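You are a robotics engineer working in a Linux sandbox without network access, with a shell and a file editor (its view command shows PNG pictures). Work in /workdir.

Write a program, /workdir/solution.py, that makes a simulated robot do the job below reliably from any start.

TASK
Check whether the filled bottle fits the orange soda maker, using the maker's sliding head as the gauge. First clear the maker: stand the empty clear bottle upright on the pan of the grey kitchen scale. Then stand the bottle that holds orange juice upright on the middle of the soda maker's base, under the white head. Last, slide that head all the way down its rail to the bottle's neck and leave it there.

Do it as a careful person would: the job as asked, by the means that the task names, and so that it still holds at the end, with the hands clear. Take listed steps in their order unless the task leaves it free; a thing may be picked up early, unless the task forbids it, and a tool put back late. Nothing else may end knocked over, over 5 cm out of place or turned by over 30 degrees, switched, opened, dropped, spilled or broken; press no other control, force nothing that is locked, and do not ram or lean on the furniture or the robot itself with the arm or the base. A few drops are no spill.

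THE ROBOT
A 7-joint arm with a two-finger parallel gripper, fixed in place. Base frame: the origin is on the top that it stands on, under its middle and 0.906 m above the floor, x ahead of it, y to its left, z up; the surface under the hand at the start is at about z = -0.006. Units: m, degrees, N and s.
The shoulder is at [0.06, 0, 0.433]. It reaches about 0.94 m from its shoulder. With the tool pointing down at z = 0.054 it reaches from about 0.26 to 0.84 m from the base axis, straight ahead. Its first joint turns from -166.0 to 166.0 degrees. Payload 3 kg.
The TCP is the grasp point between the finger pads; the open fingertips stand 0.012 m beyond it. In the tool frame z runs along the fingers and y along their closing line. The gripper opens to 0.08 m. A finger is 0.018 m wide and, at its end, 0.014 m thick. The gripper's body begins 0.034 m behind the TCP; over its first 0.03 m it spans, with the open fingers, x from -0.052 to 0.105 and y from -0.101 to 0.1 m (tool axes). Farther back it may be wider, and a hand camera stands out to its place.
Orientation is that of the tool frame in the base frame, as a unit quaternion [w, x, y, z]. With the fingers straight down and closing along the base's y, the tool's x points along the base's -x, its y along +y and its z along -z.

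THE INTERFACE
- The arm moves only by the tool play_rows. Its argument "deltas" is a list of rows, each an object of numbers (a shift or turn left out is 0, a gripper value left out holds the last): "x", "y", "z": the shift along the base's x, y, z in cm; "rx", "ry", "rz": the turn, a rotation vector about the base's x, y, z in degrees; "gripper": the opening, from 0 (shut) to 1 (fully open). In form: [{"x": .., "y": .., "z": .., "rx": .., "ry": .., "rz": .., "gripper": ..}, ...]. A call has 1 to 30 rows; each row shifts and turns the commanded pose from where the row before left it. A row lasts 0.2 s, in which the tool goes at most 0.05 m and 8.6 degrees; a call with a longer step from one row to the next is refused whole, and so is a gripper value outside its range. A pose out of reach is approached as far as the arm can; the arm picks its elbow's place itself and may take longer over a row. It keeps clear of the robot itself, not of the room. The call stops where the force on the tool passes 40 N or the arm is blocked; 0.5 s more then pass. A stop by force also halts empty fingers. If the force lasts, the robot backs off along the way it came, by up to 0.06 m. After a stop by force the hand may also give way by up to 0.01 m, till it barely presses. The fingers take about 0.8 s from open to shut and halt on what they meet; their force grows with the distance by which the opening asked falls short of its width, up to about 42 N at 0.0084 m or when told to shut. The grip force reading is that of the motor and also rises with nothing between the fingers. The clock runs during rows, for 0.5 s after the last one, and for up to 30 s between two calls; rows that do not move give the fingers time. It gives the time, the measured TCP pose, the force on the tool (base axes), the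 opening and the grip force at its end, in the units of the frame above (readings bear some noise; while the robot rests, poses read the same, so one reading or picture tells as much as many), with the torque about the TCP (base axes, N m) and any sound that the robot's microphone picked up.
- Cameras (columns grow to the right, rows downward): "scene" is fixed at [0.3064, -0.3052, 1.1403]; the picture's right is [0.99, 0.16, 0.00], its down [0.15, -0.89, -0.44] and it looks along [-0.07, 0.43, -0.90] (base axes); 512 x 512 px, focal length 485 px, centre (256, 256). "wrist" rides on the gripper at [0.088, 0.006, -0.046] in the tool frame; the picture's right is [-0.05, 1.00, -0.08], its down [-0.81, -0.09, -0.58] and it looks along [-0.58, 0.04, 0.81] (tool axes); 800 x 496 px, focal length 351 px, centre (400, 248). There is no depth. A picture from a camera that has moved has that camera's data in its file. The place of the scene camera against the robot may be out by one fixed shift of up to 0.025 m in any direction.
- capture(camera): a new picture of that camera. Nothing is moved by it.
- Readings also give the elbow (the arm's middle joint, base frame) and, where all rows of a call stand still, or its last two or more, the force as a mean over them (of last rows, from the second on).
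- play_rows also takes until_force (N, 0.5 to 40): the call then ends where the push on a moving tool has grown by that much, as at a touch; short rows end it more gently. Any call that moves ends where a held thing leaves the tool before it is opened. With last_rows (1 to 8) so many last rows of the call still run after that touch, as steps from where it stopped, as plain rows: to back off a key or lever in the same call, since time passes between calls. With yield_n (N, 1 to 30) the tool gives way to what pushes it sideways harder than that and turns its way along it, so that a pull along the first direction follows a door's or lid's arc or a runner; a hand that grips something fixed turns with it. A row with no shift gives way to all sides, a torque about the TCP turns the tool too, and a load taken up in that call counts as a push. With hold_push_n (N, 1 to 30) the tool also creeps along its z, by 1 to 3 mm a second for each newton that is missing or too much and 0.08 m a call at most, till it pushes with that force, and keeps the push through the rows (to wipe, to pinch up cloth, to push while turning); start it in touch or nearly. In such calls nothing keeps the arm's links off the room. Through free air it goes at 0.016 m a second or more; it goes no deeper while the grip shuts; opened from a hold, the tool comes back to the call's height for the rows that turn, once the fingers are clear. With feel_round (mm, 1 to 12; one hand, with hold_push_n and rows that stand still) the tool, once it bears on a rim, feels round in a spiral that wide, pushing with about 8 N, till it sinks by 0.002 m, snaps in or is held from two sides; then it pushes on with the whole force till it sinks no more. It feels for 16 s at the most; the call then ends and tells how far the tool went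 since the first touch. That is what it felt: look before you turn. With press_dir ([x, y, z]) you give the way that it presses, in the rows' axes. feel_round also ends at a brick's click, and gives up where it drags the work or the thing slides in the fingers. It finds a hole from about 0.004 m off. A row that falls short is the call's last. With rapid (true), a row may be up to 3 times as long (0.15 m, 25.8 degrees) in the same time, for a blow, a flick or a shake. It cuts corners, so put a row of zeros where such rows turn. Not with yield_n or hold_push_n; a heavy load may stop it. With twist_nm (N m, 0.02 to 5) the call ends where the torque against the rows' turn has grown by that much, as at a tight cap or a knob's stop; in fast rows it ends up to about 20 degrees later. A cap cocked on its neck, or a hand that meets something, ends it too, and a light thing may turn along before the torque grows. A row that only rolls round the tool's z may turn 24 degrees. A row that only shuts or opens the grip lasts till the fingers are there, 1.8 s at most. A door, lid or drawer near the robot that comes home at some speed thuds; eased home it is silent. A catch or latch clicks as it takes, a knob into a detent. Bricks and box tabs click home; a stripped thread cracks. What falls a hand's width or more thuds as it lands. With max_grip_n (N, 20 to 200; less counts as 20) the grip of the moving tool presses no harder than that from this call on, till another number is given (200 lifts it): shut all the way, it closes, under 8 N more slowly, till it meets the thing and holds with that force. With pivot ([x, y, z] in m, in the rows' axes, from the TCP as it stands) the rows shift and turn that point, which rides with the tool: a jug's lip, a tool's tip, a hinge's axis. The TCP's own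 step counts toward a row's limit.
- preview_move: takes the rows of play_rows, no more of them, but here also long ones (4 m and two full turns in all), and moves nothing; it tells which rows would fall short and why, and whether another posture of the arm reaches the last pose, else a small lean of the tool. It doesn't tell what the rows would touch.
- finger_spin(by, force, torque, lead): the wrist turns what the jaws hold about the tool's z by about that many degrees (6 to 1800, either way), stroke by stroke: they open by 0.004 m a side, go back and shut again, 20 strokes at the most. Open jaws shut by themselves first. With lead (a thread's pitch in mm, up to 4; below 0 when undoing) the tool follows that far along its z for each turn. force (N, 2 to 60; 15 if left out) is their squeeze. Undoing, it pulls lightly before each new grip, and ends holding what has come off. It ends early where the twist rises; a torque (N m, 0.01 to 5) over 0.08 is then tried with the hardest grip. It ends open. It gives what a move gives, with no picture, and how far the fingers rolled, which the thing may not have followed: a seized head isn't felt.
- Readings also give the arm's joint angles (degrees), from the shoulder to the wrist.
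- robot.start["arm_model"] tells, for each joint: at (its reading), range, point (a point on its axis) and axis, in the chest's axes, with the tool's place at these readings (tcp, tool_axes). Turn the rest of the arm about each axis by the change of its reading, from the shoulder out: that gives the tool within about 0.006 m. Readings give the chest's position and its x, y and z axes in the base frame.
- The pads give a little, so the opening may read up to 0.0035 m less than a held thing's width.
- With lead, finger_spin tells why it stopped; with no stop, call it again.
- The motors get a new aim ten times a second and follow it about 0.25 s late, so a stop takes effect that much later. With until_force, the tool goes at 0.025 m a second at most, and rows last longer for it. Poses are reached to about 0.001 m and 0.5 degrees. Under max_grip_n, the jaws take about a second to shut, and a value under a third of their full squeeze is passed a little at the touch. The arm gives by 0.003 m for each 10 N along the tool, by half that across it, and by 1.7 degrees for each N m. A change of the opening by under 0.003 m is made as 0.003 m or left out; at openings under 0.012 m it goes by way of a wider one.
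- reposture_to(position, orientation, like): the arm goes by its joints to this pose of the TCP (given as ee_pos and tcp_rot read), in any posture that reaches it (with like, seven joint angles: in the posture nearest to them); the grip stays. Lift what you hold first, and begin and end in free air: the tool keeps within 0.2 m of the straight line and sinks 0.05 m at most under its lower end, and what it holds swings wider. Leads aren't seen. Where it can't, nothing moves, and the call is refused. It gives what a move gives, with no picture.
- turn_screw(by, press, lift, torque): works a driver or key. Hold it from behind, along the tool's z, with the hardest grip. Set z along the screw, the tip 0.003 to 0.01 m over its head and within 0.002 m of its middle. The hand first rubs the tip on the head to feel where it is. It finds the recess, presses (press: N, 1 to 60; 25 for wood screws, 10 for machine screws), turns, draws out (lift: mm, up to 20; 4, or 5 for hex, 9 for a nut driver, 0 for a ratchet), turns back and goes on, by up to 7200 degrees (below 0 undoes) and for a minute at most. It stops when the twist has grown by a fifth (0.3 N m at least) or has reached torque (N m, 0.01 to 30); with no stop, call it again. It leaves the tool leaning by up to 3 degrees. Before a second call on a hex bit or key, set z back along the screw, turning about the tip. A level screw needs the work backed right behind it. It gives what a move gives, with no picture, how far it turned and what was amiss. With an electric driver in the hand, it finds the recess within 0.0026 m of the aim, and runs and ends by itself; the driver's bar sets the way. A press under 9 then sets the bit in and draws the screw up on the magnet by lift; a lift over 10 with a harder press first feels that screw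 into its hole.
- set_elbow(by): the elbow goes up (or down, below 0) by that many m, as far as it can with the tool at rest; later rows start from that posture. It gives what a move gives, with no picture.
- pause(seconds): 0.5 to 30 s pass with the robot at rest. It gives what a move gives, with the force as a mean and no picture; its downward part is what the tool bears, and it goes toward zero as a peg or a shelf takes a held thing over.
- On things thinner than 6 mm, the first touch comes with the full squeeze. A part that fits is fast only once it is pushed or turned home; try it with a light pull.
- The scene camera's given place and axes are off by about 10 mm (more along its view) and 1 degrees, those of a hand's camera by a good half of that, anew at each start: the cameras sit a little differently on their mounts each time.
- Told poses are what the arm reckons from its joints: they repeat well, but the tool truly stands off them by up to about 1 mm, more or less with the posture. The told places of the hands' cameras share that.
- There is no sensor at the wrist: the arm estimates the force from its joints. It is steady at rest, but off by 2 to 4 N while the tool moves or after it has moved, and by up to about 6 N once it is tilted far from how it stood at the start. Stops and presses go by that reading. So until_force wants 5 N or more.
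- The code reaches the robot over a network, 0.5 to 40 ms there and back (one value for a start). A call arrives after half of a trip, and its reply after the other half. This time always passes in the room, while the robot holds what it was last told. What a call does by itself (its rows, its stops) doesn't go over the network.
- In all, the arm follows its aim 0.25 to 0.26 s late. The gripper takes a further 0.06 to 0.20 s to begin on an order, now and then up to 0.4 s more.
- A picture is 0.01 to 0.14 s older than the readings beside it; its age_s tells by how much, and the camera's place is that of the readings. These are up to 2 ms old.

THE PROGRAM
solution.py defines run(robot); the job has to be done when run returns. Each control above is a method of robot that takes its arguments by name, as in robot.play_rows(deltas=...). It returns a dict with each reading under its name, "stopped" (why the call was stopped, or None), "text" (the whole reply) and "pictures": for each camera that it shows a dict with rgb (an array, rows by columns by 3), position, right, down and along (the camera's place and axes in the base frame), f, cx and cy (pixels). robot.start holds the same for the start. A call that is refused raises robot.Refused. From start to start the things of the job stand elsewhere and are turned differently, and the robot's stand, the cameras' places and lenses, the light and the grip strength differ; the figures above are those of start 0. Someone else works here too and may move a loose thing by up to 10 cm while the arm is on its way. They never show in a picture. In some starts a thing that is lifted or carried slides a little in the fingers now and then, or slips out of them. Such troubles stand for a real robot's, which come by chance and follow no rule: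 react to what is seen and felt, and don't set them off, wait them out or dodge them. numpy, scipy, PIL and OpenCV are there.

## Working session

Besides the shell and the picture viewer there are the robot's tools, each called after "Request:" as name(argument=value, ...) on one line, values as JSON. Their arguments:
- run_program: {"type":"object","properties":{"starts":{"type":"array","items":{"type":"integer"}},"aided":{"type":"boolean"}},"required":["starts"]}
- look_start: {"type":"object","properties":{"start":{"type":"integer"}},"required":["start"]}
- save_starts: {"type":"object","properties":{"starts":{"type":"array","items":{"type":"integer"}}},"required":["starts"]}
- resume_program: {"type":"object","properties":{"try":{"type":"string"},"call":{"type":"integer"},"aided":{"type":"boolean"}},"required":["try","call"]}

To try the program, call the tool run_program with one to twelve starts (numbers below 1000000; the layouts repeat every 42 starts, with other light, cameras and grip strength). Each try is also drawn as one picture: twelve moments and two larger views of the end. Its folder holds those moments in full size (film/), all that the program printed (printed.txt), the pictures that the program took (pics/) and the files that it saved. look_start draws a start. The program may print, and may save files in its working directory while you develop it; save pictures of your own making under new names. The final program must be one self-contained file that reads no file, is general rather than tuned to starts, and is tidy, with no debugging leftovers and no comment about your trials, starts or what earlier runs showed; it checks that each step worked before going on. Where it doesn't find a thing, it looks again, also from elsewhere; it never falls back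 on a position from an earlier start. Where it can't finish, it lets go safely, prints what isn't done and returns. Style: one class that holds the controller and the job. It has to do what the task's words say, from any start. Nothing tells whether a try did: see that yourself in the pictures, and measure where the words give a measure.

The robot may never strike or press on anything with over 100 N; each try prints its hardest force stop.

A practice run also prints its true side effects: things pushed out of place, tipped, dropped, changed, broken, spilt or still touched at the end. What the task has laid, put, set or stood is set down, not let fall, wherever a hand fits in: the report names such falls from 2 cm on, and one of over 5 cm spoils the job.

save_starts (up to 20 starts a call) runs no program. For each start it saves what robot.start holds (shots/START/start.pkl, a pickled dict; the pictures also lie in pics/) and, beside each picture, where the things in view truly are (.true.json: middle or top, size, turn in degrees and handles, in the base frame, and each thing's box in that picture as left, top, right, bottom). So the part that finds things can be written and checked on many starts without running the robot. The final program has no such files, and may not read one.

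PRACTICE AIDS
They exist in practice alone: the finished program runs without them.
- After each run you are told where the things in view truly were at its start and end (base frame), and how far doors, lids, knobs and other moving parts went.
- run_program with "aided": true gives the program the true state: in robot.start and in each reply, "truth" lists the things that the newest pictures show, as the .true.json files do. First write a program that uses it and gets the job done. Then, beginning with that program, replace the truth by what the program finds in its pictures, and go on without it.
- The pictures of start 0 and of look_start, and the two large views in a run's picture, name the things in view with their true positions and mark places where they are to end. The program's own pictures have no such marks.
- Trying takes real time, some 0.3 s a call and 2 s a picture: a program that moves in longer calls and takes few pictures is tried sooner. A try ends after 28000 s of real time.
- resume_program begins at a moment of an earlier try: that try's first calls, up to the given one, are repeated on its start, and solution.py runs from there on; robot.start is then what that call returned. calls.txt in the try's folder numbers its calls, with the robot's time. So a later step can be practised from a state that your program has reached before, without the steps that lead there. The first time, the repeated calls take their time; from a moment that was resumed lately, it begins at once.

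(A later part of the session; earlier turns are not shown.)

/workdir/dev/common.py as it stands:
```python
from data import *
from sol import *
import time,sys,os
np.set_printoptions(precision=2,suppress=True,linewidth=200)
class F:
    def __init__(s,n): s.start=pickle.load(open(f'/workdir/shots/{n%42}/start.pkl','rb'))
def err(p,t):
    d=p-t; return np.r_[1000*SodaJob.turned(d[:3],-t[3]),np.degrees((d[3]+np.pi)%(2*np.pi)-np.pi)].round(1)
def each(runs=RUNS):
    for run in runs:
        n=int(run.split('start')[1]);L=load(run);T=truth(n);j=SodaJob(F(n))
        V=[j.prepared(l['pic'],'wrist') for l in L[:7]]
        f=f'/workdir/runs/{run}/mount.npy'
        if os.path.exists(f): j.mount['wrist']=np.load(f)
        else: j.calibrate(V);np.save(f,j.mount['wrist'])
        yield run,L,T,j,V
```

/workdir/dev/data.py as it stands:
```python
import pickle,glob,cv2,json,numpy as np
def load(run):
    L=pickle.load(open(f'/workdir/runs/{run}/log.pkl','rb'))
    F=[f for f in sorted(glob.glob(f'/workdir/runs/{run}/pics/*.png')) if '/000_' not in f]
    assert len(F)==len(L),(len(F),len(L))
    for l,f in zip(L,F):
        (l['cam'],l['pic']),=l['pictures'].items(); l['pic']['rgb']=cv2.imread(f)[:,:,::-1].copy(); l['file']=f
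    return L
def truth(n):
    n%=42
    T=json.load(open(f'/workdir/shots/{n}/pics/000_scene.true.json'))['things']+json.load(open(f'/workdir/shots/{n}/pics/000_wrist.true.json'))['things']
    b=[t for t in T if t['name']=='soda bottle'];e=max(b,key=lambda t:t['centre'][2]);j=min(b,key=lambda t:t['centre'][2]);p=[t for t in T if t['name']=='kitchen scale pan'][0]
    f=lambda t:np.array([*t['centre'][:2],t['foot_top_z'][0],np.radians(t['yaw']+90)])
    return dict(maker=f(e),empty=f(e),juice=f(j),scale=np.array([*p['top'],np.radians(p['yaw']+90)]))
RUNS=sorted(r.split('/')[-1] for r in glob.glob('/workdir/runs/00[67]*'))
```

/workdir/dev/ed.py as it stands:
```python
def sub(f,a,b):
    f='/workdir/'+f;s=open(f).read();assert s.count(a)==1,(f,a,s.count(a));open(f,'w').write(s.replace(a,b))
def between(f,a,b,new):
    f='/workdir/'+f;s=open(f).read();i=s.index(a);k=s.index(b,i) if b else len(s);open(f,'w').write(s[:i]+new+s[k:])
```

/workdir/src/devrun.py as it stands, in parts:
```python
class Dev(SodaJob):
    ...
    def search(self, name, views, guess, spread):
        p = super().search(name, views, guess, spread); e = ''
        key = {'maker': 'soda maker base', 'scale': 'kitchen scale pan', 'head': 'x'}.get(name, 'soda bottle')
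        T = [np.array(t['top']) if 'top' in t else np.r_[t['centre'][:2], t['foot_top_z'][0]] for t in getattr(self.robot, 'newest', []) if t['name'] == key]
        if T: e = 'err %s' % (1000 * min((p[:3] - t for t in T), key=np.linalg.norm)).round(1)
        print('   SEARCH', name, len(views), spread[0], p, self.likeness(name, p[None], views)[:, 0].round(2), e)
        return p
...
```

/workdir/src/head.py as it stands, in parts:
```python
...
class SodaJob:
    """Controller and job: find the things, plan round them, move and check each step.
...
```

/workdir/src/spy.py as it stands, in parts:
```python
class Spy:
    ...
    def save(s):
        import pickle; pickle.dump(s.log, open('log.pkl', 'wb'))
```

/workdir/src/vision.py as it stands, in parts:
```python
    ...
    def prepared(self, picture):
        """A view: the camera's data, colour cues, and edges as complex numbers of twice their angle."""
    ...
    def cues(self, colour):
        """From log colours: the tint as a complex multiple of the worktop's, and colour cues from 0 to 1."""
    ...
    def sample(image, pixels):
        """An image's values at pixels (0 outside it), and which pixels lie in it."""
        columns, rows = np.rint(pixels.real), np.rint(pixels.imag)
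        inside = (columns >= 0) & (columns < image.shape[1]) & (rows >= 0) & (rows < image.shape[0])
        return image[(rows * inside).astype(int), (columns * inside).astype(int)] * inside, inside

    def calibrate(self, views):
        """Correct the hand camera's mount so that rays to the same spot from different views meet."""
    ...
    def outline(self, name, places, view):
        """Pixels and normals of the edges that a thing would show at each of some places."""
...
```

Request:
run_program(starts=[0,1,5,12], aided=true)

```text
start 0: the program ran to its end; ended at 251 s after 145 calls; force stops 0; side effects: none; picture: runs/012_start0/film.png
truly, at the start (base frame, m): soda bottle middle [0.485, 0.374, 0.113], turned -98.0 degrees; kitchen scale pan top [0.248, -0.188, 0.012], turned -91.0 degrees; soda bottle middle [0.298, 0.346, 0.097], turned -87.0 degrees; soda maker base top [0.485, 0.374, 0.01], turned -98.0 degrees; soda maker head middle [0.506, 0.371, 0.311], slid to 0.0004 (shut 0.0, open 0.075)
truly, at the end (base frame, m): soda bottle middle [0.249, -0.184, 0.115], turned 114.0 degrees; soda bottle middle [0.478, 0.376, 0.113], turned -78.0 degrees; soda maker head middle [0.506, 0.371, 0.237], slid to 0.075 (shut 0.0, open 0.075); citrus press lever middle [0.506, 0.172, 0.306], turned to 59.9 degrees (shut -8.0, open 70.0); kitchen window sash middle [0.729, -0.055, 0.478], slid to -0.0 (shut 0.0, open 0.305); churn crank middle [0.584, -0.06, 0.199], turned to -0.0 degrees (shut 0.0, open 360.0); soda maker gas button middle [0.609, 0.357, 0.357], slid to -0.0 (shut 0.0, open 0.003); pepper mill crank middle [0.537, -0.232, 0.148], turned to -0.0 degrees (shut 0.0, open 360.0)
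truly, parts that move: soda maker head slides from 0 (shut) to 75 (open) mm: 0.4 at the start, 0.4 to 75 on the way, 75 at the end; citrus press lever turns from -8 (shut) to 70 (open) degrees: 59.9 at the start, 59.9 to 59.9 on the way, 59.9 at the end; soda maker gas button slides from 0 (shut) to 3 (open) mm: -0 at the start, -0 to -0 on the way, -0 at the end; stand mixer head turns from 0 (shut) to 50 (open) degrees: -0 at the start, -0 to -0 on the way, -0 at the end; stand mixer speed dial turns from 0 (shut) to 120 (open) degrees: 0 at the start, 0 to 0 on the way, 0 at the end; kitchen window sash slides from 0 (shut) to 305 (open) mm: -0 at the start, -0 to -0 on the way, -0 at the end; churn crank turns from 0 (shut) to 360 (open) degrees: -0 at the start, -0 to -0 on the way, -0 at the end; pepper mill crank turns from 0 (shut) to 360 (open) degrees: -0 at the start, -0 to -0 on the way, -0 at the end
 Done: the juice bottle fits the soda maker.

start 1: the program ran to its end; ended at 315 s after 174 calls; force stops 0; side effects: none; picture: runs/012_start1/film.png
truly, at the start (base frame, m): soda bottle middle [0.512, 0.345, 0.117], turned -102.0 degrees; kitchen scale pan top [0.274, -0.228, 0.016], turned -85.0 degrees; soda bottle middle [0.39, 0.135, 0.101], turned 14.0 degrees; soda maker base top [0.512, 0.345, 0.014], turned -102.0 degrees; soda maker head middle [0.533, 0.341, 0.315], slid to 0.0004 (shut 0.0, open 0.075); soda maker gas button middle [0.635, 0.32, 0.361], slid to -0.0 (shut 0.0, open 0.003); stand mixer speed dial middle [0.594, 0.491, 0.286], turned to 0.0 degrees (shut 0.0, open 120.0); stand mixer head middle [0.525, 0.568, 0.284], turned to -0.0 degrees (shut 0.0, open 50.0); citrus press lever middle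 [0.566, 0.144, 0.31], turned to 59.9 degrees (shut -8.0, open 70.0); soda maker middle [0.566, 0.334, 0.178], turned -102.0 degrees; stand mixer beater middle [0.444, 0.573, 0.129], turned to 0.0 degrees (shut 0.0, open 180.0); mixer bowl middle [0.443, 0.555, 0.114], turned -94.0 degrees
truly, at the end (base frame, m): soda bottle middle [0.278, -0.226, 0.119], turned 116.0 degrees; soda bottle middle [0.509, 0.345, 0.117], turned 41.0 degrees; soda maker head middle [0.533, 0.341, 0.241], slid to 0.075 (shut 0.0, open 0.075); citrus press lever middle [0.566, 0.144, 0.31], turned to 59.9 degrees (shut -8.0, open 70.0); kitchen window sash middle [0.759, -0.093, 0.482], slid to -0.0 (shut 0.0, open 0.305); churn crank middle [0.599, -0.086, 0.203], turned to -0.0 degrees (shut 0.0, open 360.0); soda maker gas button middle [0.635, 0.32, 0.361], slid to -0.0 (shut 0.0, open 0.003)
truly, parts that move: soda maker head slides from 0 (shut) to 75 (open) mm: 0.4 at the start, 0.4 to 75 on the way, 75 at the end; soda maker gas button slides from 0 (shut) to 3 (open) mm: -0 at the start, -0 to -0 on the way, -0 at the end; stand mixer speed dial turns from 0 (shut) to 120 (open) degrees: 0 at the start, 0 to 0 on the way, 0 at the end; stand mixer head turns from 0 (shut) to 50 (open) degrees: -0 at the start, -0 to -0 on the way, -0 at the end; citrus press lever turns from -8 (shut) to 70 (open) degrees: 59.9 at the start, 59.9 to 59.9 on the way, 59.9 at the end; stand mixer beater turns from 0 (shut) to 180 (open) degrees: 0 at the start, 0 to 0 on the way, 0 at the end; kitchen window sash slides from 0 (shut) to 305 (open) mm: -0 at the start, -0 to -0 on the way, -0 at the end; churn crank turns from 0 (shut) to 360 (open) degrees: -0 at the start, -0 to -0 on the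 way, -0 at the end
Trouble: the empty bottle is not seen standing.
Trouble: the empty bottle is not seen standing. Done: the juice bottle fits the soda maker.

start 5: the program ran to its end; ended at 301 s after 190 calls; force stops 0; side effects: none; picture: runs/012_start5/film.png
truly, at the start (base frame, m): soda bottle middle [0.465, 0.514, 0.114], turned -87.0 degrees; kitchen scale pan top [0.296, -0.077, 0.013], turned -97.0 degrees; soda bottle middle [0.375, 0.261, 0.098], turned -72.0 degrees; soda maker base top [0.465, 0.514, 0.011], turned -87.0 degrees; soda maker head middle [0.487, 0.515, 0.312], slid to 0.0004 (shut 0.0, open 0.075); citrus press lever middle [0.547, 0.322, 0.307], turned to 59.9 degrees (shut -8.0, open 70.0); soda maker gas button middle [0.59, 0.522, 0.358], slid to -0.0 (shut 0.0, open 0.003)
truly, at the end (base frame, m): soda bottle middle [0.295, -0.075, 0.116], turned 151.0 degrees; kitchen scale pan top [0.296, -0.077, 0.013], turned -97.0 degrees; soda bottle middle [0.34, 0.373, 0.098], turned -51.0 degrees; soda maker base top [0.465, 0.514, 0.011], turned -87.0 degrees; soda maker head middle [0.487, 0.515, 0.312], slid to 0.0004 (shut 0.0, open 0.075); kitchen window sash middle [0.762, 0.108, 0.48], slid to -0.0 (shut 0.0, open 0.305); churn crank middle [0.55, 0.134, 0.2], turned to -0.0 degrees (shut 0.0, open 360.0); citrus press lever middle [0.547, 0.322, 0.307], turned to 59.9 degrees (shut -8.0, open 70.0); pepper mill crank middle [0.592, -0.091, 0.15], turned to -0.0 degrees (shut 0.0, open 360.0)
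truly, parts that move: soda maker head slides from 0 (shut) to 75 (open) mm: 0.4 at the start, 0.4 to 0.4 on the way, 0.4 at the end; citrus press lever turns from -8 (shut) to 70 (open) degrees: 59.9 at the start, 59.9 to 59.9 on the way, 59.9 at the end; soda maker gas button slides from 0 (shut) to 3 (open) mm: -0 at the start, -0 to -0 on the way, -0 at the end; churn crank turns from 0 (shut) to 360 (open) degrees: -0 at the start, -0 to -0 on the way, -0 at the end; kitchen window sash slides from 0 (shut) to 305 (open) mm: -0 at the start, -0 to -0 on the way, -0 at the end; pepper mill crank turns from 0 (shut) to 360 (open) degrees: -0 at the start, -0 to -0 on the way, -0 at the end; jar sealer door turns from 0 (shut) to 110 (open) degrees: 0 at the start, 0 to 0 on the way, 0 at the end; churn paddle turns from 0 (shut) to 360 (open) degrees: 0 at the start, 0 to 0 on the way, 0 at the end
Trouble: the empty bottle is not seen standing.
Trouble: the empty bottle is not seen standing.
Trouble: the empty bottle is not seen standing.
Trouble: the empty bottle is not seen standing.
Not done: stand the empty bottle on the scale.
Not done: stand the juice bottle on the maker's base. Not done: slide the maker's head down.

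start 12: the program ran to its end; ended at 248 s after 148 calls; force stops 0; side effects: none; picture: runs/012_start12/film.png
truly, at the start (base frame, m): soda bottle middle [0.49, 0.352, 0.118], turned -80.0 degrees; kitchen scale pan top [0.264, -0.216, 0.017], turned -83.0 degrees; soda bottle middle [0.348, 0.33, 0.102], turned -163.0 degrees; soda maker head middle [0.511, 0.356, 0.316], slid to 0.0004 (shut 0.0, open 0.075); citrus press lever middle [0.545, 0.161, 0.311], turned to 59.9 degrees (shut -8.0, open 70.0); soda maker gas button middle [0.613, 0.374, 0.362], slid to -0.0 (shut 0.0, open 0.003); stand mixer speed dial middle [0.552, 0.514, 0.287], turned to 0.0 degrees (shut 0.0, open 120.0); soda maker middle [0.544, 0.362, 0.179], turned -80.0 degrees; kitchen window sash middle [0.742, -0.061, 0.484], slid to -0.0 (shut 0.0, open 0.305); stand mixer head middle [0.479, 0.589, 0.285], turned to -0.0 degrees (shut 0.0, open 50.0)
truly, at the end (base frame, m): soda bottle middle [0.262, -0.216, 0.12], turned 146.0 degrees; kitchen scale pan top [0.264, -0.216, 0.017], turned -83.0 degrees; soda bottle middle [0.489, 0.349, 0.118], turned -165.0 degrees; soda maker head middle [0.511, 0.356, 0.242], slid to 0.075 (shut 0.0, open 0.075); citrus press lever middle [0.545, 0.161, 0.311], turned to 59.9 degrees (shut -8.0, open 70.0); kitchen window sash middle [0.742, -0.061, 0.484], slid to -0.0 (shut 0.0, open 0.305); churn crank middle [0.578, -0.061, 0.204], turned to -0.0 degrees (shut 0.0, open 360.0)
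truly, parts that move: soda maker head slides from 0 (shut) to 75 (open) mm: 0.4 at the start, 0.4 to 75 on the way, 75 at the end; citrus press lever turns from -8 (shut) to 70 (open) degrees: 59.9 at the start, 59.9 to 59.9 on the way, 59.9 at the end; soda maker gas button slides from 0 (shut) to 3 (open) mm: -0 at the start, -0 to -0 on the way, -0 at the end; stand mixer speed dial turns from 0 (shut) to 120 (open) degrees: 0 at the start, 0 to 0 on the way, 0 at the end; kitchen window sash slides from 0 (shut) to 305 (open) mm: -0 at the start, -0 to -0 on the way, -0 at the end; stand mixer head turns from 0 (shut) to 50 (open) degrees: -0 at the start, -0 to -0 on the way, -0 at the end; churn crank turns from 0 (shut) to 360 (open) degrees: -0 at the start, -0 to -0 on the way, -0 at the end; pepper mill crank turns from 0 (shut) to 360 (open) degrees: -0 at the start, -0 to -0 on the way, -0 at the end
 Done: the juice bottle fits the soda maker.
```

```bash
cd /workdir && cat > dev/s.sh <<'E'
for r in "$@"; do echo == $r; grep "SEARCH\|capture\|Trouble\|REFUSED\|moved\|STANCES" /workdir/runs/$r/trace.txt | sed 's/^ *//; s/ wrist//; s/  */ /g; s/SEARCH /  /' | awk 'NR>12' | cut -c1-140; done
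E
sh dev/s.sh 012_start0 012_start5
```

```text
== 012_start0
STANCES rel [0.001 0. 0. ] psi 11.0 swing -30.0 strain [0.2 6.4 0.1]
STANCES rel [-0.18 -0.053 -0.016] psi 6.0 swing 0.0 strain [0.1 0. 0. ]
STANCES rel [-0.148 -0.148 -0.016] psi -14.0 swing 0.0 strain [0. 0. 0.]
capture 7 clear_maker/pick/look_at
  juice 1 0.012 [ 0.2981 0.3455 -0.0044 -0.1404] [0.64 0.66] err [ 0.1 -0.5 1.6]
  maker 1 0.012 [ 0.4842 0.374 0.0116 -0.1332] [0.61 0.43] err [-0.8 0. 1.6]
capture 8 clear_maker/pick/peek
  juice 1 0.012 [ 0.2975 0.3477 -0.0044 -0.1404] [0.69 0.88] err [-0.5 1.7 1.6]
  juice 2 0.004 [ 0.2981 0.3468 -0.0044 -0.1404] [0.59 0.79] err [0.1 0.8 1.6]
capture 9 clear_maker/peek
  juice 1 0.012 [ 0.3159 0.2488 -0.0044 0. ] [0.76 0.88] err [-0.1 0.8 1.6]
STANCES rel [ 0.001 -0. 0. ] psi 11.0 swing -30.0 strain [0.2 6.4 0.1]
STANCES rel [-0.159 -0.588 0.002] psi -131.0 swing 0.0 strain [0. 0. 0.]
capture 10 clear_maker/pick/look_at
  empty 1 0.012 [ 0.4848 0.3734 0.0116 -0.1404] [0.65 0. ] err [-0.2 -0.6 1.6]
  juice 1 0.012 [ 0.3161 0.2472 -0.0044 0. ] [0.78 0.99] err [ 0.1 -0.8 1.6]
capture 11 clear_maker/pick/peek
  empty 1 0.012 [ 0.4842 0.3756 0.0116 -0.1404] [0.65 0. ] err [-0.8 1.6 1.6]
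  empty 2 0.004 [ 0.4845 0.3749 0.0116 -0.1404] [0.59 0. ] err [-0.5 0.9 1.6]
capture 12 clear_maker/peek
  empty 1 0.012 [ 0.2497 -0.1852 0.0136 0. ] [0.38 0. ] err [ 0.7 -1.2 1.6]
  empty 1 0.13 [ 0.3067 -0.116 0.0136 0. ] [0.33 0. ] err [57.7 68. 1.6]
capture 13 clear_maker/seek/look_at
  empty 1 0.012 [ 0.249 -0.1833 0.0136 0. ] [0.48 0. ] err [-0. 0.7 1.6]
capture 14 clear_maker/inspect_scale/look_at
  scale 1 0.012 [ 0.2479 -0.1878 0.0136 -0.0167] [0.71 0.91] err [-0.1 0.2 1.6]
  empty 1 0.012 [ 0.2496 -0.184 0.0136 0. ] [0.5 0. ] err [0.6 0. 1.6]
STANCES rel [-0.15 -0.148 -0.016] psi -14.0 swing 0.0 strain [0. 0. 0.]
STANCES rel [0. 0. 0.] psi 11.0 swing -30.0 strain [0.2 6. 0.1]
capture 15 load_maker/pick/look_at
  juice 1 0.012 [ 0.3156 0.2464 -0.0044 0. ] [0.65 0.61] err [-0.4 -1.6 1.6]
  maker 1 0.012 [ 0.4816 0.3736 0.0116 -0.1371] [0.72 0.67] err [-3.4 -0.4 1.6]
capture 16 load_maker/pick/peek
  juice 1 0.012 [ 0.3161 0.2488 -0.0044 0. ] [0.73 0.88] err [0.1 0.8 1.6]
  juice 2 0.004 [ 0.3162 0.2482 -0.0044 0. ] [0.57 0.73] err [0.2 0.2 1.6]
capture 17 load_maker/peek
  juice 1 0.012 [0.4767 0.3772 0.0116 0. ] [0.73 0.62] err [-1.3 1.2 1.6]
capture 18 load_maker/look_at_maker
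capture 19 load_maker/look_at_maker
capture 20 load_maker/look_at_maker
  maker 3 0.012 [ 0.4835 0.3736 0.0116 -0.1358] [0.57 0.75] 
  juice 3 0.012 [0.4774 0.3752 0.0116 0. ] [0.76 0.61] err [-0.6 -0.8 1.6]
TRUTH moved soda maker head [0.506 0.371 0.248]
TRUTH moved soda maker head [0.506 0.371 0.237]
capture 21 lower_head
  head 1 0 [ 0.4835 0.3736 -0.0622 -0.1358] [0.32 1. ] 
capture 22 inspect_scale/look_at
  scale 1 0.012 [ 0.248 -0.188 0.0136 -0.0153] [0.69 0.91] err [-0. -0. 1.6]
  empty 1 0.012 [ 0.2495 -0.1843 0.0136 0. ] [0.48 0. ] err [ 0.5 -0.3 1.6]
capture 23 withdraw/look_round
== 012_start5
STANCES rel [0.001 0. 0. ] psi 14.0 swing -45.0 strain [0.2 6.9 0.2]
STANCES rel [-0.203 -0.581 0.002] psi -108.0 swing 0.0 strain [0. 0. 0.1]
capture 7 clear_maker/pick/look_at
  empty 1 0.012 [0.4657 0.5134 0.0101 0.0577] [0.71 0. ] err [ 0.7 -0.6 -0.9]
  juice 1 0.012 [ 0.3747 0.2591 -0.0059 0.0577] [0.73 0.73] err [-0.3 -1.9 -0.9]
capture 8 clear_maker/pick/peek
  empty 1 0.012 [0.4663 0.5147 0.0101 0.0577] [0.59 0. ] err [ 1.3 0.7 -0.9]
  empty 2 0.004 [0.4662 0.5141 0.0101 0.0577] [0.62 0. ] err [ 1.2 0.1 -0.9]
REFUSED reposture_to it found no way there; nothing moved [0.267 0.33 0.356] [ 114. 1. -30. 141. -55. 90. -207.]
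capture 9 clear_maker/peek
  empty 1 0.012 [ 0.2941 -0.0789 0.0121 0. ] [0.32 0. ] err [-0.9 -3.9 -0.9]
  empty 1 0.13 [ 0.2525 0.0527 -0.0059 0. ] [0.68 0. ] err [-42.5 127.7 -18.9]
capture 10 clear_maker/inspect_scale/look_at
  scale 1 0.012 [ 0.2957 -0.0777 0.0121 -0.1311] [0.6 1. ] err [-0.3 -0.7 -0.9]
  empty 1 0.012 [ 0.2584 0.0524 -0.0059 0. ] [0.05 0. ] err [-36.6 127.4 -18.9]
  empty 1 0.13 [ 0.2798 0.0926 -0.0059 0. ] [0.2 0. ] err [-15.2 167.6 -18.9]
capture 11 clear_maker/inspect_scale/seek/look_at
  empty 1 0.012 [ 0.2523 0.0634 -0.0059 0. ] [0.07 0. ] err [-42.7 138.4 -18.9]
  empty 1 0.13 [ 0.3521 0.1043 -0.0059 0. ] [0.4 0. ] err [ -22.9 -156.7 -0.9]
capture 12 clear_maker/inspect_scale/seek/look_at
  empty 1 0.012 [ 0.2389 0.0582 -0.0059 0. ] [0.08 0. ] err [-56.1 133.2 -18.9]
  empty 1 0.13 [ 0.3709 0.102 -0.0059 0. ] [0.45 0. ] err [ -4.1 -159. -0.9]
STANCES rel [-0.117 -0.405 -0.016] psi -51.0 swing 0.0 strain [0. 0. 0.]
STANCES rel [-0.104 -0.249 -0.016] psi -22.0 swing 0.0 strain [0. 0. 0.]
STANCES rel [-0.132 -0.132 -0.016] psi -0.0 swing 0.0 strain [0.1 0. 0. ]
capture 13 clear_maker/pick/look_at
  juice 1 0.012 [ 0.3753 0.26 -0.0059 0.0577] [0.72 0.5 ] err [ 0.3 -1. -0.9]
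  maker 1 0.012 [0.4628 0.5128 0.0101 0.0643] [0.69 0.91] err [-2.2 -1.2 -0.9]
capture 14 clear_maker/pick/peek
  juice 1 0.012 [ 0.3769 0.2605 -0.0059 0.0577] [0.62 0.79] err [ 1.9 -0.5 -0.9]
  juice 2 0.004 [ 0.3764 0.2602 -0.0059 0.0577] [0.68 0.64] err [ 1.4 -0.8 -0.9]
capture 15 clear_maker/peek
  juice 1 0.012 [ 0.342 0.3734 -0.0059 0. ] [0.66 0.63] err [ 2. 0.4 -0.9]
STANCES rel [-0.118 -0.404 -0.016] psi -52.0 swing 0.0 strain [0. 0. 0.]
STANCES rel [-0.205 -0.578 0.002] psi -108.0 swing 0.0 strain [0. 0. 0.1]
capture 16 clear_maker/pick/look_at
  empty 1 0.012 [ 0.3643 0.1105 -0.0059 0. ] [0.27 0. ] err [ 69.3 185.5 -18.9]
  empty 1 0.13 [ 0.3643 0.1106 -0.0059 0. ] [0.27 0. ] err [ 69.3 185.6 -18.9]
capture 17 clear_maker/pick/seek/look_at
  empty 1 0.012 [ 0.364 0.1027 -0.0059 0. ] [0.25 0. ] err [ 69. 177.7 -18.9]
  empty 1 0.13 [ 0.3641 0.1027 -0.0059 0. ] [0.26 0. ] err [ 69.1 177.7 -18.9]
capture 18 clear_maker/pick/seek/look_at
  empty 1 0.012 [ 0.366 0.1054 -0.0059 0. ] [0.23 0. ] err [ 71. 180.4 -18.9]
  empty 1 0.13 [ 0.3658 0.1053 -0.0059 0. ] [0.22 0. ] err [ 70.8 180.3 -18.9]
capture 19 clear_maker/pick/seek/look_at
  empty 1 0.012 [ 0.3645 0.1044 -0.0059 0. ] [0.31 0. ] err [ 69.5 179.4 -18.9]
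  empty 1 0.13 [ 0.3646 0.1043 -0.0059 0. ] [0.31 0. ] err [ 69.6 179.3 -18.9]
capture 20 clear_maker/pick/seek/look_at
  empty 1 0.012 [ 0.3652 0.1039 -0.0059 0. ] [0.41 0. ] err [ 70.2 178.9 -18.9]
  empty 1 0.13 [ 0.3643 0.1165 -0.0059 0. ] [0.39 0. ] err [ 69.3 191.5 -18.9]
Trouble: the empty bottle is not seen standing.
STANCES rel [-0.118 -0.404 -0.016] psi -52.0 swing 0.0 strain [0. 0. 0.]
STANCES rel [-0.205 -0.578 0.002] psi -108.0 swing 0.0 strain [0. 0. 0.1]
capture 21 clear_maker/pick/look_at
  empty 1 0.012 [ 0.3639 0.11 -0.0059 0. ] [0.25 0. ] err [ 68.9 185. -18.9]
  empty 1 0.13 [ 0.364 0.1102 -0.0059 0. ] [0.26 0. ] err [ 69. 185.2 -18.9]
capture 22 clear_maker/pick/seek/look_at
  empty 1 0.012 [ 0.3623 0.115 -0.0059 0. ] [0.27 0. ] err [ 67.3 190. -18.9]
  empty 1 0.13 [ 0.3622 0.115 -0.0059 0. ] [0.26 0. ] err [ 67.2 190. -18.9]
capture 23 clear_maker/pick/seek/look_at
  empty 1 0.012 [ 0.3686 0.099 -0.0059 0. ] [0.24 0. ] err [ 73.6 174. -18.9]
  empty 1 0.13 [ 0.3686 0.0991 -0.0059 0. ] [0.24 0. ] err [ 73.6 174.1 -18.9]
capture 24 clear_maker/pick/seek/look_at
  empty 1 0.012 [ 0.3652 0.1049 -0.0059 0. ] [0.3 0. ] err [ 70.2 179.9 -18.9]
  empty 1 0.13 [ 0.3651 0.1049 -0.0059 0. ] [0.31 0. ] err [ 70.1 179.9 -18.9]
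capture 25 clear_maker/pick/seek/look_at
  empty 1 0.012 [ 0.3651 0.1035 -0.0059 0. ] [0.41 0. ] err [ 70.1 178.5 -18.9]
  empty 1 0.13 [ 0.365 0.1033 -0.0059 0. ] [0.41 0. ] err [ 70. 178.3 -18.9]
Trouble: the empty bottle is not seen standing.
STANCES rel [-0.118 -0.404 -0.016] psi -52.0 swing 0.0 strain [0. 0. 0.]
STANCES rel [-0.205 -0.578 0.002] psi -108.0 swing 0.0 strain [0. 0. 0.1]
capture 26 clear_maker/pick/look_at
  empty 1 0.012 [ 0.3639 0.1101 -0.0059 0. ] [0.25 0. ] err [ 68.9 185.1 -18.9]
  empty 1 0.13 [ 0.3637 0.1099 -0.0059 0. ] [0.25 0. ] err [ 68.7 184.9 -18.9]
capture 27 clear_maker/pick/seek/look_at
  empty 1 0.012 [ 0.363 0.1144 -0.0059 0. ] [0.27 0. ] err [ 68. 189.4 -18.9]
  empty 1 0.13 [ 0.3647 0.103 -0.0059 0. ] [0.24 0. ] err [ 69.7 178. -18.9]
capture 28 clear_maker/pick/seek/look_at
  empty 1 0.012 [ 0.3653 0.1065 -0.0059 0. ] [0.21 0. ] err [ 70.3 181.5 -18.9]
  empty 1 0.13 [ 0.3653 0.1067 -0.0059 0. ] [0.21 0. ] err [ 70.3 181.7 -18.9]
capture 29 clear_maker/pick/seek/look_at
  empty 1 0.012 [ 0.3649 0.1059 -0.0059 0. ] [0.29 0. ] err [ 69.9 180.9 -18.9]
  empty 1 0.13 [ 0.3649 0.1058 -0.0059 0. ] [0.3 0. ] err [ 69.9 180.8 -18.9]
capture 30 clear_maker/pick/seek/look_at
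  empty 1 0.012 [ 0.3643 0.1168 -0.0059 0. ] [0.42 0. ] err [ 69.3 191.8 -18.9]
  juice 1 0.012 [ 0.3387 0.3731 -0.0059 0. ] [0.81 0.76] err [-1.3 0.1 -0.9]
STANCES rel [-0.124 -0.389 -0.016] psi -49.0 swing 0.0 strain [0. 0. 0.]
STANCES rel [-0.205 -0.578 0.002] psi -108.0 swing 0.0 strain [0. 0. 0.1]
capture 31 clear_maker/pick/look_at
  empty 1 0.012 [ 0.3638 0.1117 -0.0059 0. ] [0.23 0. ] err [ 68.8 186.7 -18.9]
  empty 1 0.13 [ 0.3643 0.1081 -0.0059 0. ] [0.21 0. ] err [ 69.3 183.1 -18.9]
capture 32 clear_maker/pick/seek/look_at
  empty 1 0.012 [ 0.3625 0.1124 -0.0059 0. ] [0.23 0. ] err [ 67.5 187.4 -18.9]
  empty 1 0.13 [ 0.365 0.1019 -0.0059 0. ] [0.2 0. ] err [ 70. 176.9 -18.9]
capture 33 clear_maker/pick/seek/look_at
  empty 1 0.012 [ 0.365 0.1068 -0.0059 0. ] [0.27 0. ] err [ 70. 181.8 -18.9]
  empty 1 0.13 [ 0.365 0.1069 -0.0059 0. ] [0.27 0. ] err [ 70. 181.9 -18.9]
capture 34 clear_maker/pick/seek/look_at
  empty 1 0.012 [ 0.363 0.111 -0.0059 0. ] [0.32 0. ] err [ 68. 186. -18.9]
  empty 1 0.13 [ 0.363 0.111 -0.0059 0. ] [0.32 0. ] err [ 68. 186. -18.9]
capture 35 clear_maker/pick/seek/look_at
  empty 1 0.012 [ 0.3727 0.1122 -0.0059 0. ] [0.26 0. ] err [ 77.7 187.2 -18.9]
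  empty 1 0.13 [ 0.3641 0.1015 -0.0059 0. ] [0.27 0. ] err [ 69.1 176.5 -18.9]
Trouble: the empty bottle is not seen standing.
STANCES rel [-0.124 -0.389 -0.016] psi -49.0 swing 0.0 strain [0. 0. 0.]
STANCES rel [-0.205 -0.578 0.002] psi -108.0 swing 0.0 strain [0. 0. 0.1]
capture 36 clear_maker/pick/look_at
  empty 1 0.012 [ 0.3652 0.1066 -0.0059 0. ] [0.22 0. ] err [ 70.2 181.6 -18.9]
  empty 1 0.13 [ 0.3656 0.104 -0.0059 0. ] [0.22 0. ] err [ 70.6 179. -18.9]
capture 37 clear_maker/pick/seek/look_at
  empty 1 0.012 [ 0.3656 0.1019 -0.0059 0. ] [0.21 0. ] err [ 70.6 176.9 -18.9]
  empty 1 0.13 [ 0.3655 0.1021 -0.0059 0. ] [0.22 0. ] err [ 70.5 177.1 -18.9]
capture 38 clear_maker/pick/seek/look_at
  empty 1 0.012 [ 0.3649 0.1061 -0.0059 0. ] [0.26 0. ] err [ 69.9 181.1 -18.9]
  empty 1 0.13 [ 0.3123 0.0434 -0.0059 0. ] [0.26 0. ] err [ 17.3 118.4 -18.9]
capture 39 clear_maker/pick/seek/look_at
  empty 1 0.012 [ 0.3638 0.111 -0.0059 0. ] [0.28 0. ] err [ 68.8 186. -18.9]
  empty 1 0.13 [ 0.3638 0.111 -0.0059 0. ] [0.3 0. ] err [ 68.8 186. -18.9]
capture 40 clear_maker/pick/seek/look_at
  empty 1 0.012 [ 0.3719 0.113 -0.0059 0. ] [0.32 0. ] err [ 76.9 188. -18.9]
  empty 1 0.13 [ 0.3642 0.1028 -0.0059 0. ] [0.27 0. ] err [ 69.2 177.8 -18.9]
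Trouble: the empty bottle is not seen standing.
capture 41 withdraw/look_round
```

```bash
cd /workdir/dev && cat > mont.py <<'E'
import sys,cv2,numpy as np
from data import *
def mont(items,out,cols=2,scale=1):
    I=[cv2.resize(cv2.imread(load(r)[k]['file']),None,fx=scale,fy=scale,interpolation=cv2.INTER_AREA) for r,k in items]
    while len(I)%cols:I.append(0*I[0])
    cv2.imwrite(out,np.vstack([np.hstack(I[i:i+cols]) for i in range(0,len(I),cols)]))
if __name__=='__main__':
    mont([(a.split(':')[0],int(k)) for a in sys.argv[2:] for k in a.split(':')[1].split(',')],'/workdir/dev/m.png',2,float(sys.argv[1]))
E
python mont.py 1 012_start5:9,10 012_start0:12,14
```

```text
(no output)
```

View /workdir/dev/m.png

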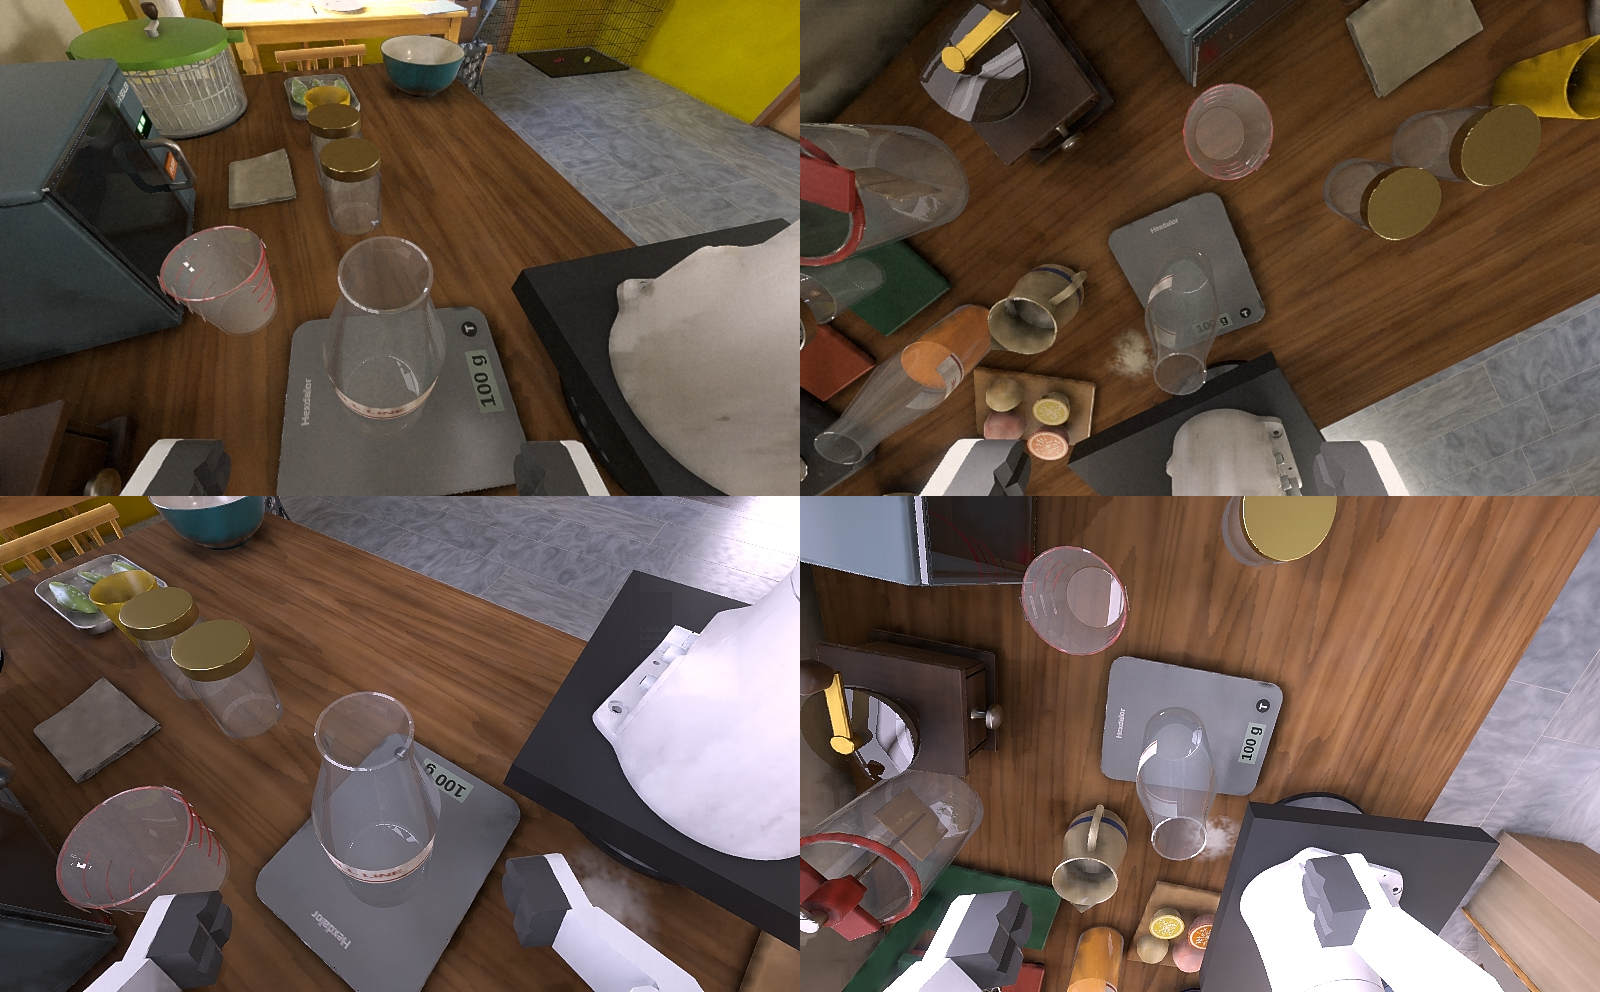

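```bash
cd /workdir && for s in 0 12; do awk '/load_maker\/pick\/peek/{f=1} /load_maker\/peek/{f=0} f' runs/012_start$s/trace.txt | sed 's/^ *//' | cut -c1-150; done; awk '/capture 20/{f=1} /capture 21/{f=0} f' runs/012_start0/trace.txt | sed 's/^ *//' | cut -c1-220
```

```text
capture 16 wrist load_maker/pick/peek
SEARCH juice 1 0.012 [ 0.3161  0.2488 -0.0044  0.    ] [0.73 0.88] err [0.1 0.8 1.6]
SEARCH juice 2 0.004 [ 0.3162  0.2482 -0.0044  0.    ] [0.57 0.73] err [0.2 0.2 1.6]
repost 0 164.9 [0.2377, 0.2796, 0.2211] F [-0.3, 0.2, 0.1] g 0.0799 0.0 [83, 12, 4, 153, -67, 76, -104] 
repost 0 167.7 [0.2375, 0.2794, 0.221] F [-0.9, -0.9, -0.3] g 0.0799 0.1 [81, 12, 6, 153, -67, 76, -193] 
play_r 18 171.9 [0.3174, 0.2494, 0.1908] F [-1.2, 0.1, -0.3] g 0.0799 0.0 [77, 18, -5, 154, -82, 70, -189] 
play_r 3 173.4 [0.3171, 0.2491, 0.1908] F [-1.4, -0.5, -0.4] g 0.0435 42.1 [77, 18, -5, 154, -82, 70, -189] 
play_r 2 174.3 [0.3163, 0.2479, 0.2013] F [-0.2, 0.0, -5.4] g 0.0435 41.8 [77, 15, -5, 155, -82, 70, -191] 
repost 0 175.3 [0.3161, 0.2473, 0.2166] F [-0.7, 0.1, -6.0] g 0.0435 42.1 [70, 12, 2, 156, -82, 72, -193] 
TRUTH bottle [0.316 0.247 0.123] tilt 1
repost 0 176.2 [0.3279, 0.2834, 0.2164] F [-0.7, -0.2, -4.5] g 0.0433 41.1 [77, 14, -5, 153, -87, 69, -195] 
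TRUTH bottle [0.325 0.284 0.122] tilt 2
repost 0 177.1 [0.3395, 0.3185, 0.2169] F [-0.7, -0.9, -4.6] g 0.0433 40.8 [84, 15, -12, 150, -93, 65, -196] 
TRUTH bottle [0.336 0.319 0.123] tilt 2
repost 0 178.2 [0.351, 0.3544, 0.2169] F [0.6, -1.0, -4.5] g 0.0433 41.2 [90, 18, -20, 146, -98, 61, -196] 
TRUTH bottle [0.348 0.355 0.123] tilt 2
repost 0 179.2 [0.3632, 0.3902, 0.2166] F [-0.8, -0.4, -4.1] g 0.0433 40.4 [96, 22, -27, 142, -104, 55, -196] 
TRUTH bottle [0.36  0.39  0.122] tilt 2
play_r 25 184.7 [0.4829, 0.3749, 0.2166] F [-1.1, 0.2, -4.4] g 0.0433 40.6 [84, 28, -32, 133, -118, 46, -193] 
TRUTH bottle [0.48  0.375 0.122] tilt 2
play_r 20 186.7 [0.4829, 0.3754, 0.2083] F [-0.3, -0.4, -4.4] g 0.0433 40.7 [84, 30, -32, 132, -118, 46, -192] stopped in row 7: the force on the tool
TRUTH bottle [0.48  0.376 0.114] tilt 2
play_r 3 188.0 [0.483, 0.3753, 0.2082] F [0.0, -0.6, 0.2] g 0.0483 0.0 [84, 30, -32, 132, -118, 46, -192] 
TRUTH bottle [0.478 0.376 0.113] tilt 0
play_r 3 189.5 [0.483, 0.3753, 0.2082] F [-0.1, -0.5, 0.1] g 0.0801 0.1 [84, 30, -32, 132, -118, 46, -192] 
play_r 18 193.7 [0.3986, 0.3696, 0.2393] F [-0.8, 0.1, -0.6] g 0.0801 0.0 [91, 17, -29, 144, -110, 54, -198] 
repost 0 196.5 [0.3985, 0.37, 0.239] F [-0.7, -0.9, 0.2] g 0.0801 0.1 [87, 16, -24, 144, -110, 55, -108] 
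repost 0 199.3 [0.3981, 0.3704, 0.2393] F [-0.5, 1.0, -0.6] g 0.0801 0.2 [88, 16, -26, 144, -110, 54, -18] 
pause 0 200.5 [0.3981, 0.3704, 0.2393] F [-0.5, 1.0, -0.7] g 0.0801 0.1 [88, 16, -26, 144, -110, 54, -18] 
capture 17 wrist load_maker/pick/peek
SEARCH juice 1 0.012 [0.3345 0.1929 0.0007 0.    ] [0.66 1.  ] err [-0.5  1.9  1.7]
SEARCH juice 2 0.004 [0.3346 0.1924 0.0007 0.    ] [0.59 0.95] err [-0.4  1.4  1.7]
repost 0 163.0 [0.263, 0.2354, 0.2263] F [-2.0, -3.1, -0.1] g 0.0799 0.1 [72, 10, 8, 156, -65, 77, -103] 
repost 0 165.8 [0.2624, 0.2362, 0.2265] F [-2.1, -0.2, -0.9] g 0.0799 0.0 [77, 10, 4, 156, -64, 76, -193] 
play_r 18 169.9 [0.3343, 0.1931, 0.1956] F [-2.8, 0.8, -0.4] g 0.0799 0.0 [68, 15, -4, 157, -81, 70, -189] 
play_r 3 171.9 [0.334, 0.1931, 0.1958] F [-2.8, -0.6, -0.5] g 0.0429 41.3 [68, 15, -4, 157, -81, 70, -188] 
play_r 2 172.8 [0.335, 0.192, 0.2059] F [-0.9, 0.6, -6.2] g 0.0429 41.1 [68, 13, -4, 158, -80, 70, -190] 
repost 0 173.8 [0.3358, 0.1904, 0.2217] F [-2.0, 0.0, -7.2] g 0.0429 41.4 [62, 9, 2, 160, -80, 72, -192] 
TRUTH bottle [0.337 0.189 0.129] tilt 0
repost 0 174.7 [0.3434, 0.2257, 0.2217] F [-1.7, -0.5, -5.8] g 0.0429 41.1 [68, 10, -2, 159, -89, 70, -193] 
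TRUTH bottle [0.345 0.224 0.128] tilt 0
repost 0 175.7 [0.3515, 0.2608, 0.2217] F [-2.2, 0.7, -5.9] g 0.0429 41.1 [67, 10, -2, 158, -99, 67, -193] 
TRUTH bottle [0.353 0.26  0.128] tilt 0
repost 0 176.6 [0.3594, 0.2954, 0.2215] F [-1.3, -0.2, -3.8] g 0.0429 41.4 [73, 11, -8, 156, -109, 64, -193] 
TRUTH bottle [0.361 0.294 0.128] tilt 1
repost 0 177.6 [0.3679, 0.331, 0.2217] F [-2.1, -0.9, -4.2] g 0.0429 40.8 [75, 12, -12, 154, -121, 60, -192] 
TRUTH bottle [0.37  0.33  0.128] tilt 1
play_r 25 183.1 [0.4879, 0.3504, 0.2212] F [-1.1, -1.7, -4.6] g 0.0429 40.7 [66, 22, -18, 138, -132, 50, -192] 
TRUTH bottle [0.489 0.35  0.128] tilt 1
play_r 19 185.0 [0.4879, 0.3509, 0.2119] F [-0.1, -1.9, -4.5] g 0.0429 41.4 [66, 23, -17, 137, -133, 50, -191] stopped in row 7: the force on the tool
TRUTH bottle [0.489 0.35  0.119] tilt 1
play_r 3 186.3 [0.4879, 0.3508, 0.2119] F [0.2, -1.4, -0.6] g 0.0478 0.1 [66, 23, -17, 137, -133, 50, -191] 
play_r 3 187.8 [0.4879, 0.3508, 0.2118] F [0.2, -1.4, -0.6] g 0.0799 0.1 [66, 23, -17, 137, -133, 50, -191] 
play_r 19 192.2 [0.4044, 0.337, 0.2424] F [-0.9, -0.7, -2.8] g 0.0799 0.0 [71, 11, -14, 150, -124, 56, -195] 
repost 0 194.1 [0.3426, 0.2961, 0.2609] F [-3.0, -0.3, -0.9] g 0.0799 0.0 [72, 2, -7, 152, -77, 60, -148] 
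repost 0 197.9 [0.4039, 0.3368, 0.2425] F [-0.1, -1.3, -0.2] g 0.0799 0.0 [69, 10, -12, 151, -125, 56, -15] 
pause 0 199.1 [0.4039, 0.3368, 0.2426] F [-0.1, -1.3, -0.2] g 0.0799 0.0 [69, 10, -12, 151, -125, 56, -15] 
capture 20 wrist load_maker/look_at_maker
SEARCH maker 3 0.012 [ 0.4835  0.3736  0.0116 -0.1358] [0.57 0.75] 
SEARCH juice 3 0.012 [0.4774 0.3752 0.0116 0.    ] [0.76 0.61] err [-0.6 -0.8  1.6]
repost 0 215.7 [0.4841, 0.3738, 0.3824] F [-0.6, -0.7, 0.4] g 0.0801 0.1 [42, 6, -1, 119, 0, 56, 49] 
play_r 3 217.6 [0.4841, 0.3739, 0.3824] F [-0.6, -0.7, 0.4] g 0.0 32.4 [42, 6, -1, 119, 0, 56, 49] 
play_r 22 222.6 [0.4833, 0.3739, 0.2778] F [-1.4, -3.0, 7.7] g 0.0 32.4 [42, 15, 0, 124, 0, 41, 49] 
TRUTH moved soda maker head [0.506 0.371 0.248]
play_r 25 226.4 [0.483, 0.3739, 0.2661] F [-1.5, -0.8, 2.5] g 0.0 32.5 [42, 16, 0, 124, 0, 40, 49] stopped in row 17: the force on the tool changed by as much as was asked; the commanded pose now lies on the row's line, 
TRUTH moved soda maker head [0.506 0.371 0.237]
play_r 24 231.8 [0.4834, 0.3735, 0.3832] F [-0.7, -1.0, 0.2] g 0.0 32.4 [41, 6, 0, 119, 0, 56, 49] 
play_r 3 233.7 [0.4834, 0.3736, 0.3832] F [-0.7, -1.0, 0.1] g 0.0797 0.0 [41, 6, 0, 119, 0, 56, 49] 
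repost 0 235.2 [0.3589, 0.3501, 0.3917] F [0.1, 0.2, 0.7] g 0.0797 0.0 [49, -16, 2, 145, -7, 43, 39] 
pause 0 236.3 [0.3593, 0.3505, 0.3916] F [0.1, 0.0, 0.5] g 0.0797 0.0 [49, -16, 2, 144, -7, 43, 39] 
```

```bash
cd /workdir/dev && python - <<'E'
from ed import *
between('dev/common.py','def each(',None,'''def each(runs):
    for run in runs:
        n=int(run.split('start')[1]);L=load(run);T=truth(n);j=SodaJob(F(n))
        V=[j.prepared(l['pic']) for l in L]
        f=f'/workdir/runs/{run}/mount.npy'
        if os.path.exists(f): j.mount=np.load(f)
        else: j.calibrate(V[:4]);j.calibrate(V[:7]);np.save(f,j.mount)
        j.places=dict(T)
        for l in L: l['bottles']=[np.r_[t['centre'][:2],t['foot_top_z'][0],0] for t in l['truth'] or [] if t['name']=='soda bottle']
        yield run,L,T,j,V
''')
E
cat > v9.py <<'E'
from common import *
# per-stroke edge scores of the empty bottle at its true place, by situation
import collections
D=collections.defaultdict(list);G=collections.defaultdict(list)
for run,L,T,j,V in each(['012_start0','012_start1','012_start5','012_start12']):
    for l,v in zip(L,V):
        for b in l['bottles']:
            on=np.linalg.norm((b-T['scale'])[:2])<.03
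            if not on and (np.linalg.norm((b-T['maker'])[:2])>.001 or 'load' in l['tag']): continue
            p=j.search('empty',[v],b,(.003,.003,0,0))
            px,nr=j.outline('empty',p[None],v);e,ins=j.sample(v.edges[1],px)
            if ins.mean()>.9:
                k=('scale' if on else 'maker','peek' if 'peek' in l['tag'] else 'top');D[k].append(((e/nr**2).real.clip(0)**4)[0]);G[k].append(j.sample(v.cues['grey'],px)[0][0])
for k in D:
    a=np.array(D[k]).mean(0);g=np.array(G[k]).mean(0);print(k,len(D[k]));print('  flank',(a[:14]+a[14:28])/2,'foot',a[28:34],'rim',a[34:]);print('  grey ',(g[:14]+g[14:28])/2,g[28:34],g[34:])
E
python v9.py
```

```text
('maker', 'top') 25
  flank [0.76 0.72 0.48 0.39 0.47 0.78 0.69 0.55 0.69 0.92 0.91 0.84 0.61 0.7 ] foot [0.79 0.73 0.71 0.69 0.69 0.71] rim [0.65 0.33 0.66 0.85 0.84 0.59 0.77 0.4 ]
  grey  [0.2  0.22 0.13 0.04 0.04 0.36 0.57 0.57 0.78 0.57 0.63 0.64 0.82 0.84] [0.22 0.27 0.26 0.24 0.23 0.19] [0.99 0.98 0.63 0.23 0.32 0.45 0.69 0.98]
('maker', 'peek') 7
  flank [0.72 0.68 0.57 0.47 0.67 0.73 0.6  0.4  0.64 0.9  0.9  0.68 0.32 0.53] foot [0.7  0.68 0.61 0.58 0.66 0.56] rim [0.49 0.52 0.59 0.74 0.62 0.58 0.69 0.4 ]
  grey  [0.32 0.39 0.26 0.25 0.26 0.54 0.59 0.57 0.75 0.74 0.74 0.75 0.81 0.75] [0.35 0.23 0.16 0.17 0.39 0.78] [1.   1.   0.43 0.2  0.37 0.71 0.75 1.  ]
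('scale', 'peek') 4
  flank [0.2  0.23 0.22 0.23 0.61 0.47 0.09 0.25 0.16 0.4  0.49 0.31 0.05 0.54] foot [0.14 0.36 0.44 0.29 0.18 0.07] rim [0.74 0.14 0.8  0.81 0.77 0.77 0.41 0.75]
  grey  [1.   1.   1.   1.   1.   1.   1.   1.   1.   0.84 0.79 0.76 0.95 0.95] [1. 1. 1. 1. 1. 1.] [1.   1.   0.65 0.24 0.03 0.51 0.98 1.  ]
('scale', 'top') 38
  flank [0.3  0.3  0.29 0.22 0.31 0.5  0.34 0.25 0.3  0.51 0.57 0.53 0.43 0.41] foot [0.17 0.16 0.19 0.23 0.37 0.33] rim [0.4  0.37 0.26 0.5  0.6  0.49 0.43 0.15]
  grey  [1.   1.   1.   1.   0.98 0.96 0.94 0.85 0.81 0.64 0.64 0.66 0.7  0.87] [1. 1. 1. 1. 1. 1.] [0.95 0.95 0.77 0.47 0.48 0.58 0.83 1.  ]
```

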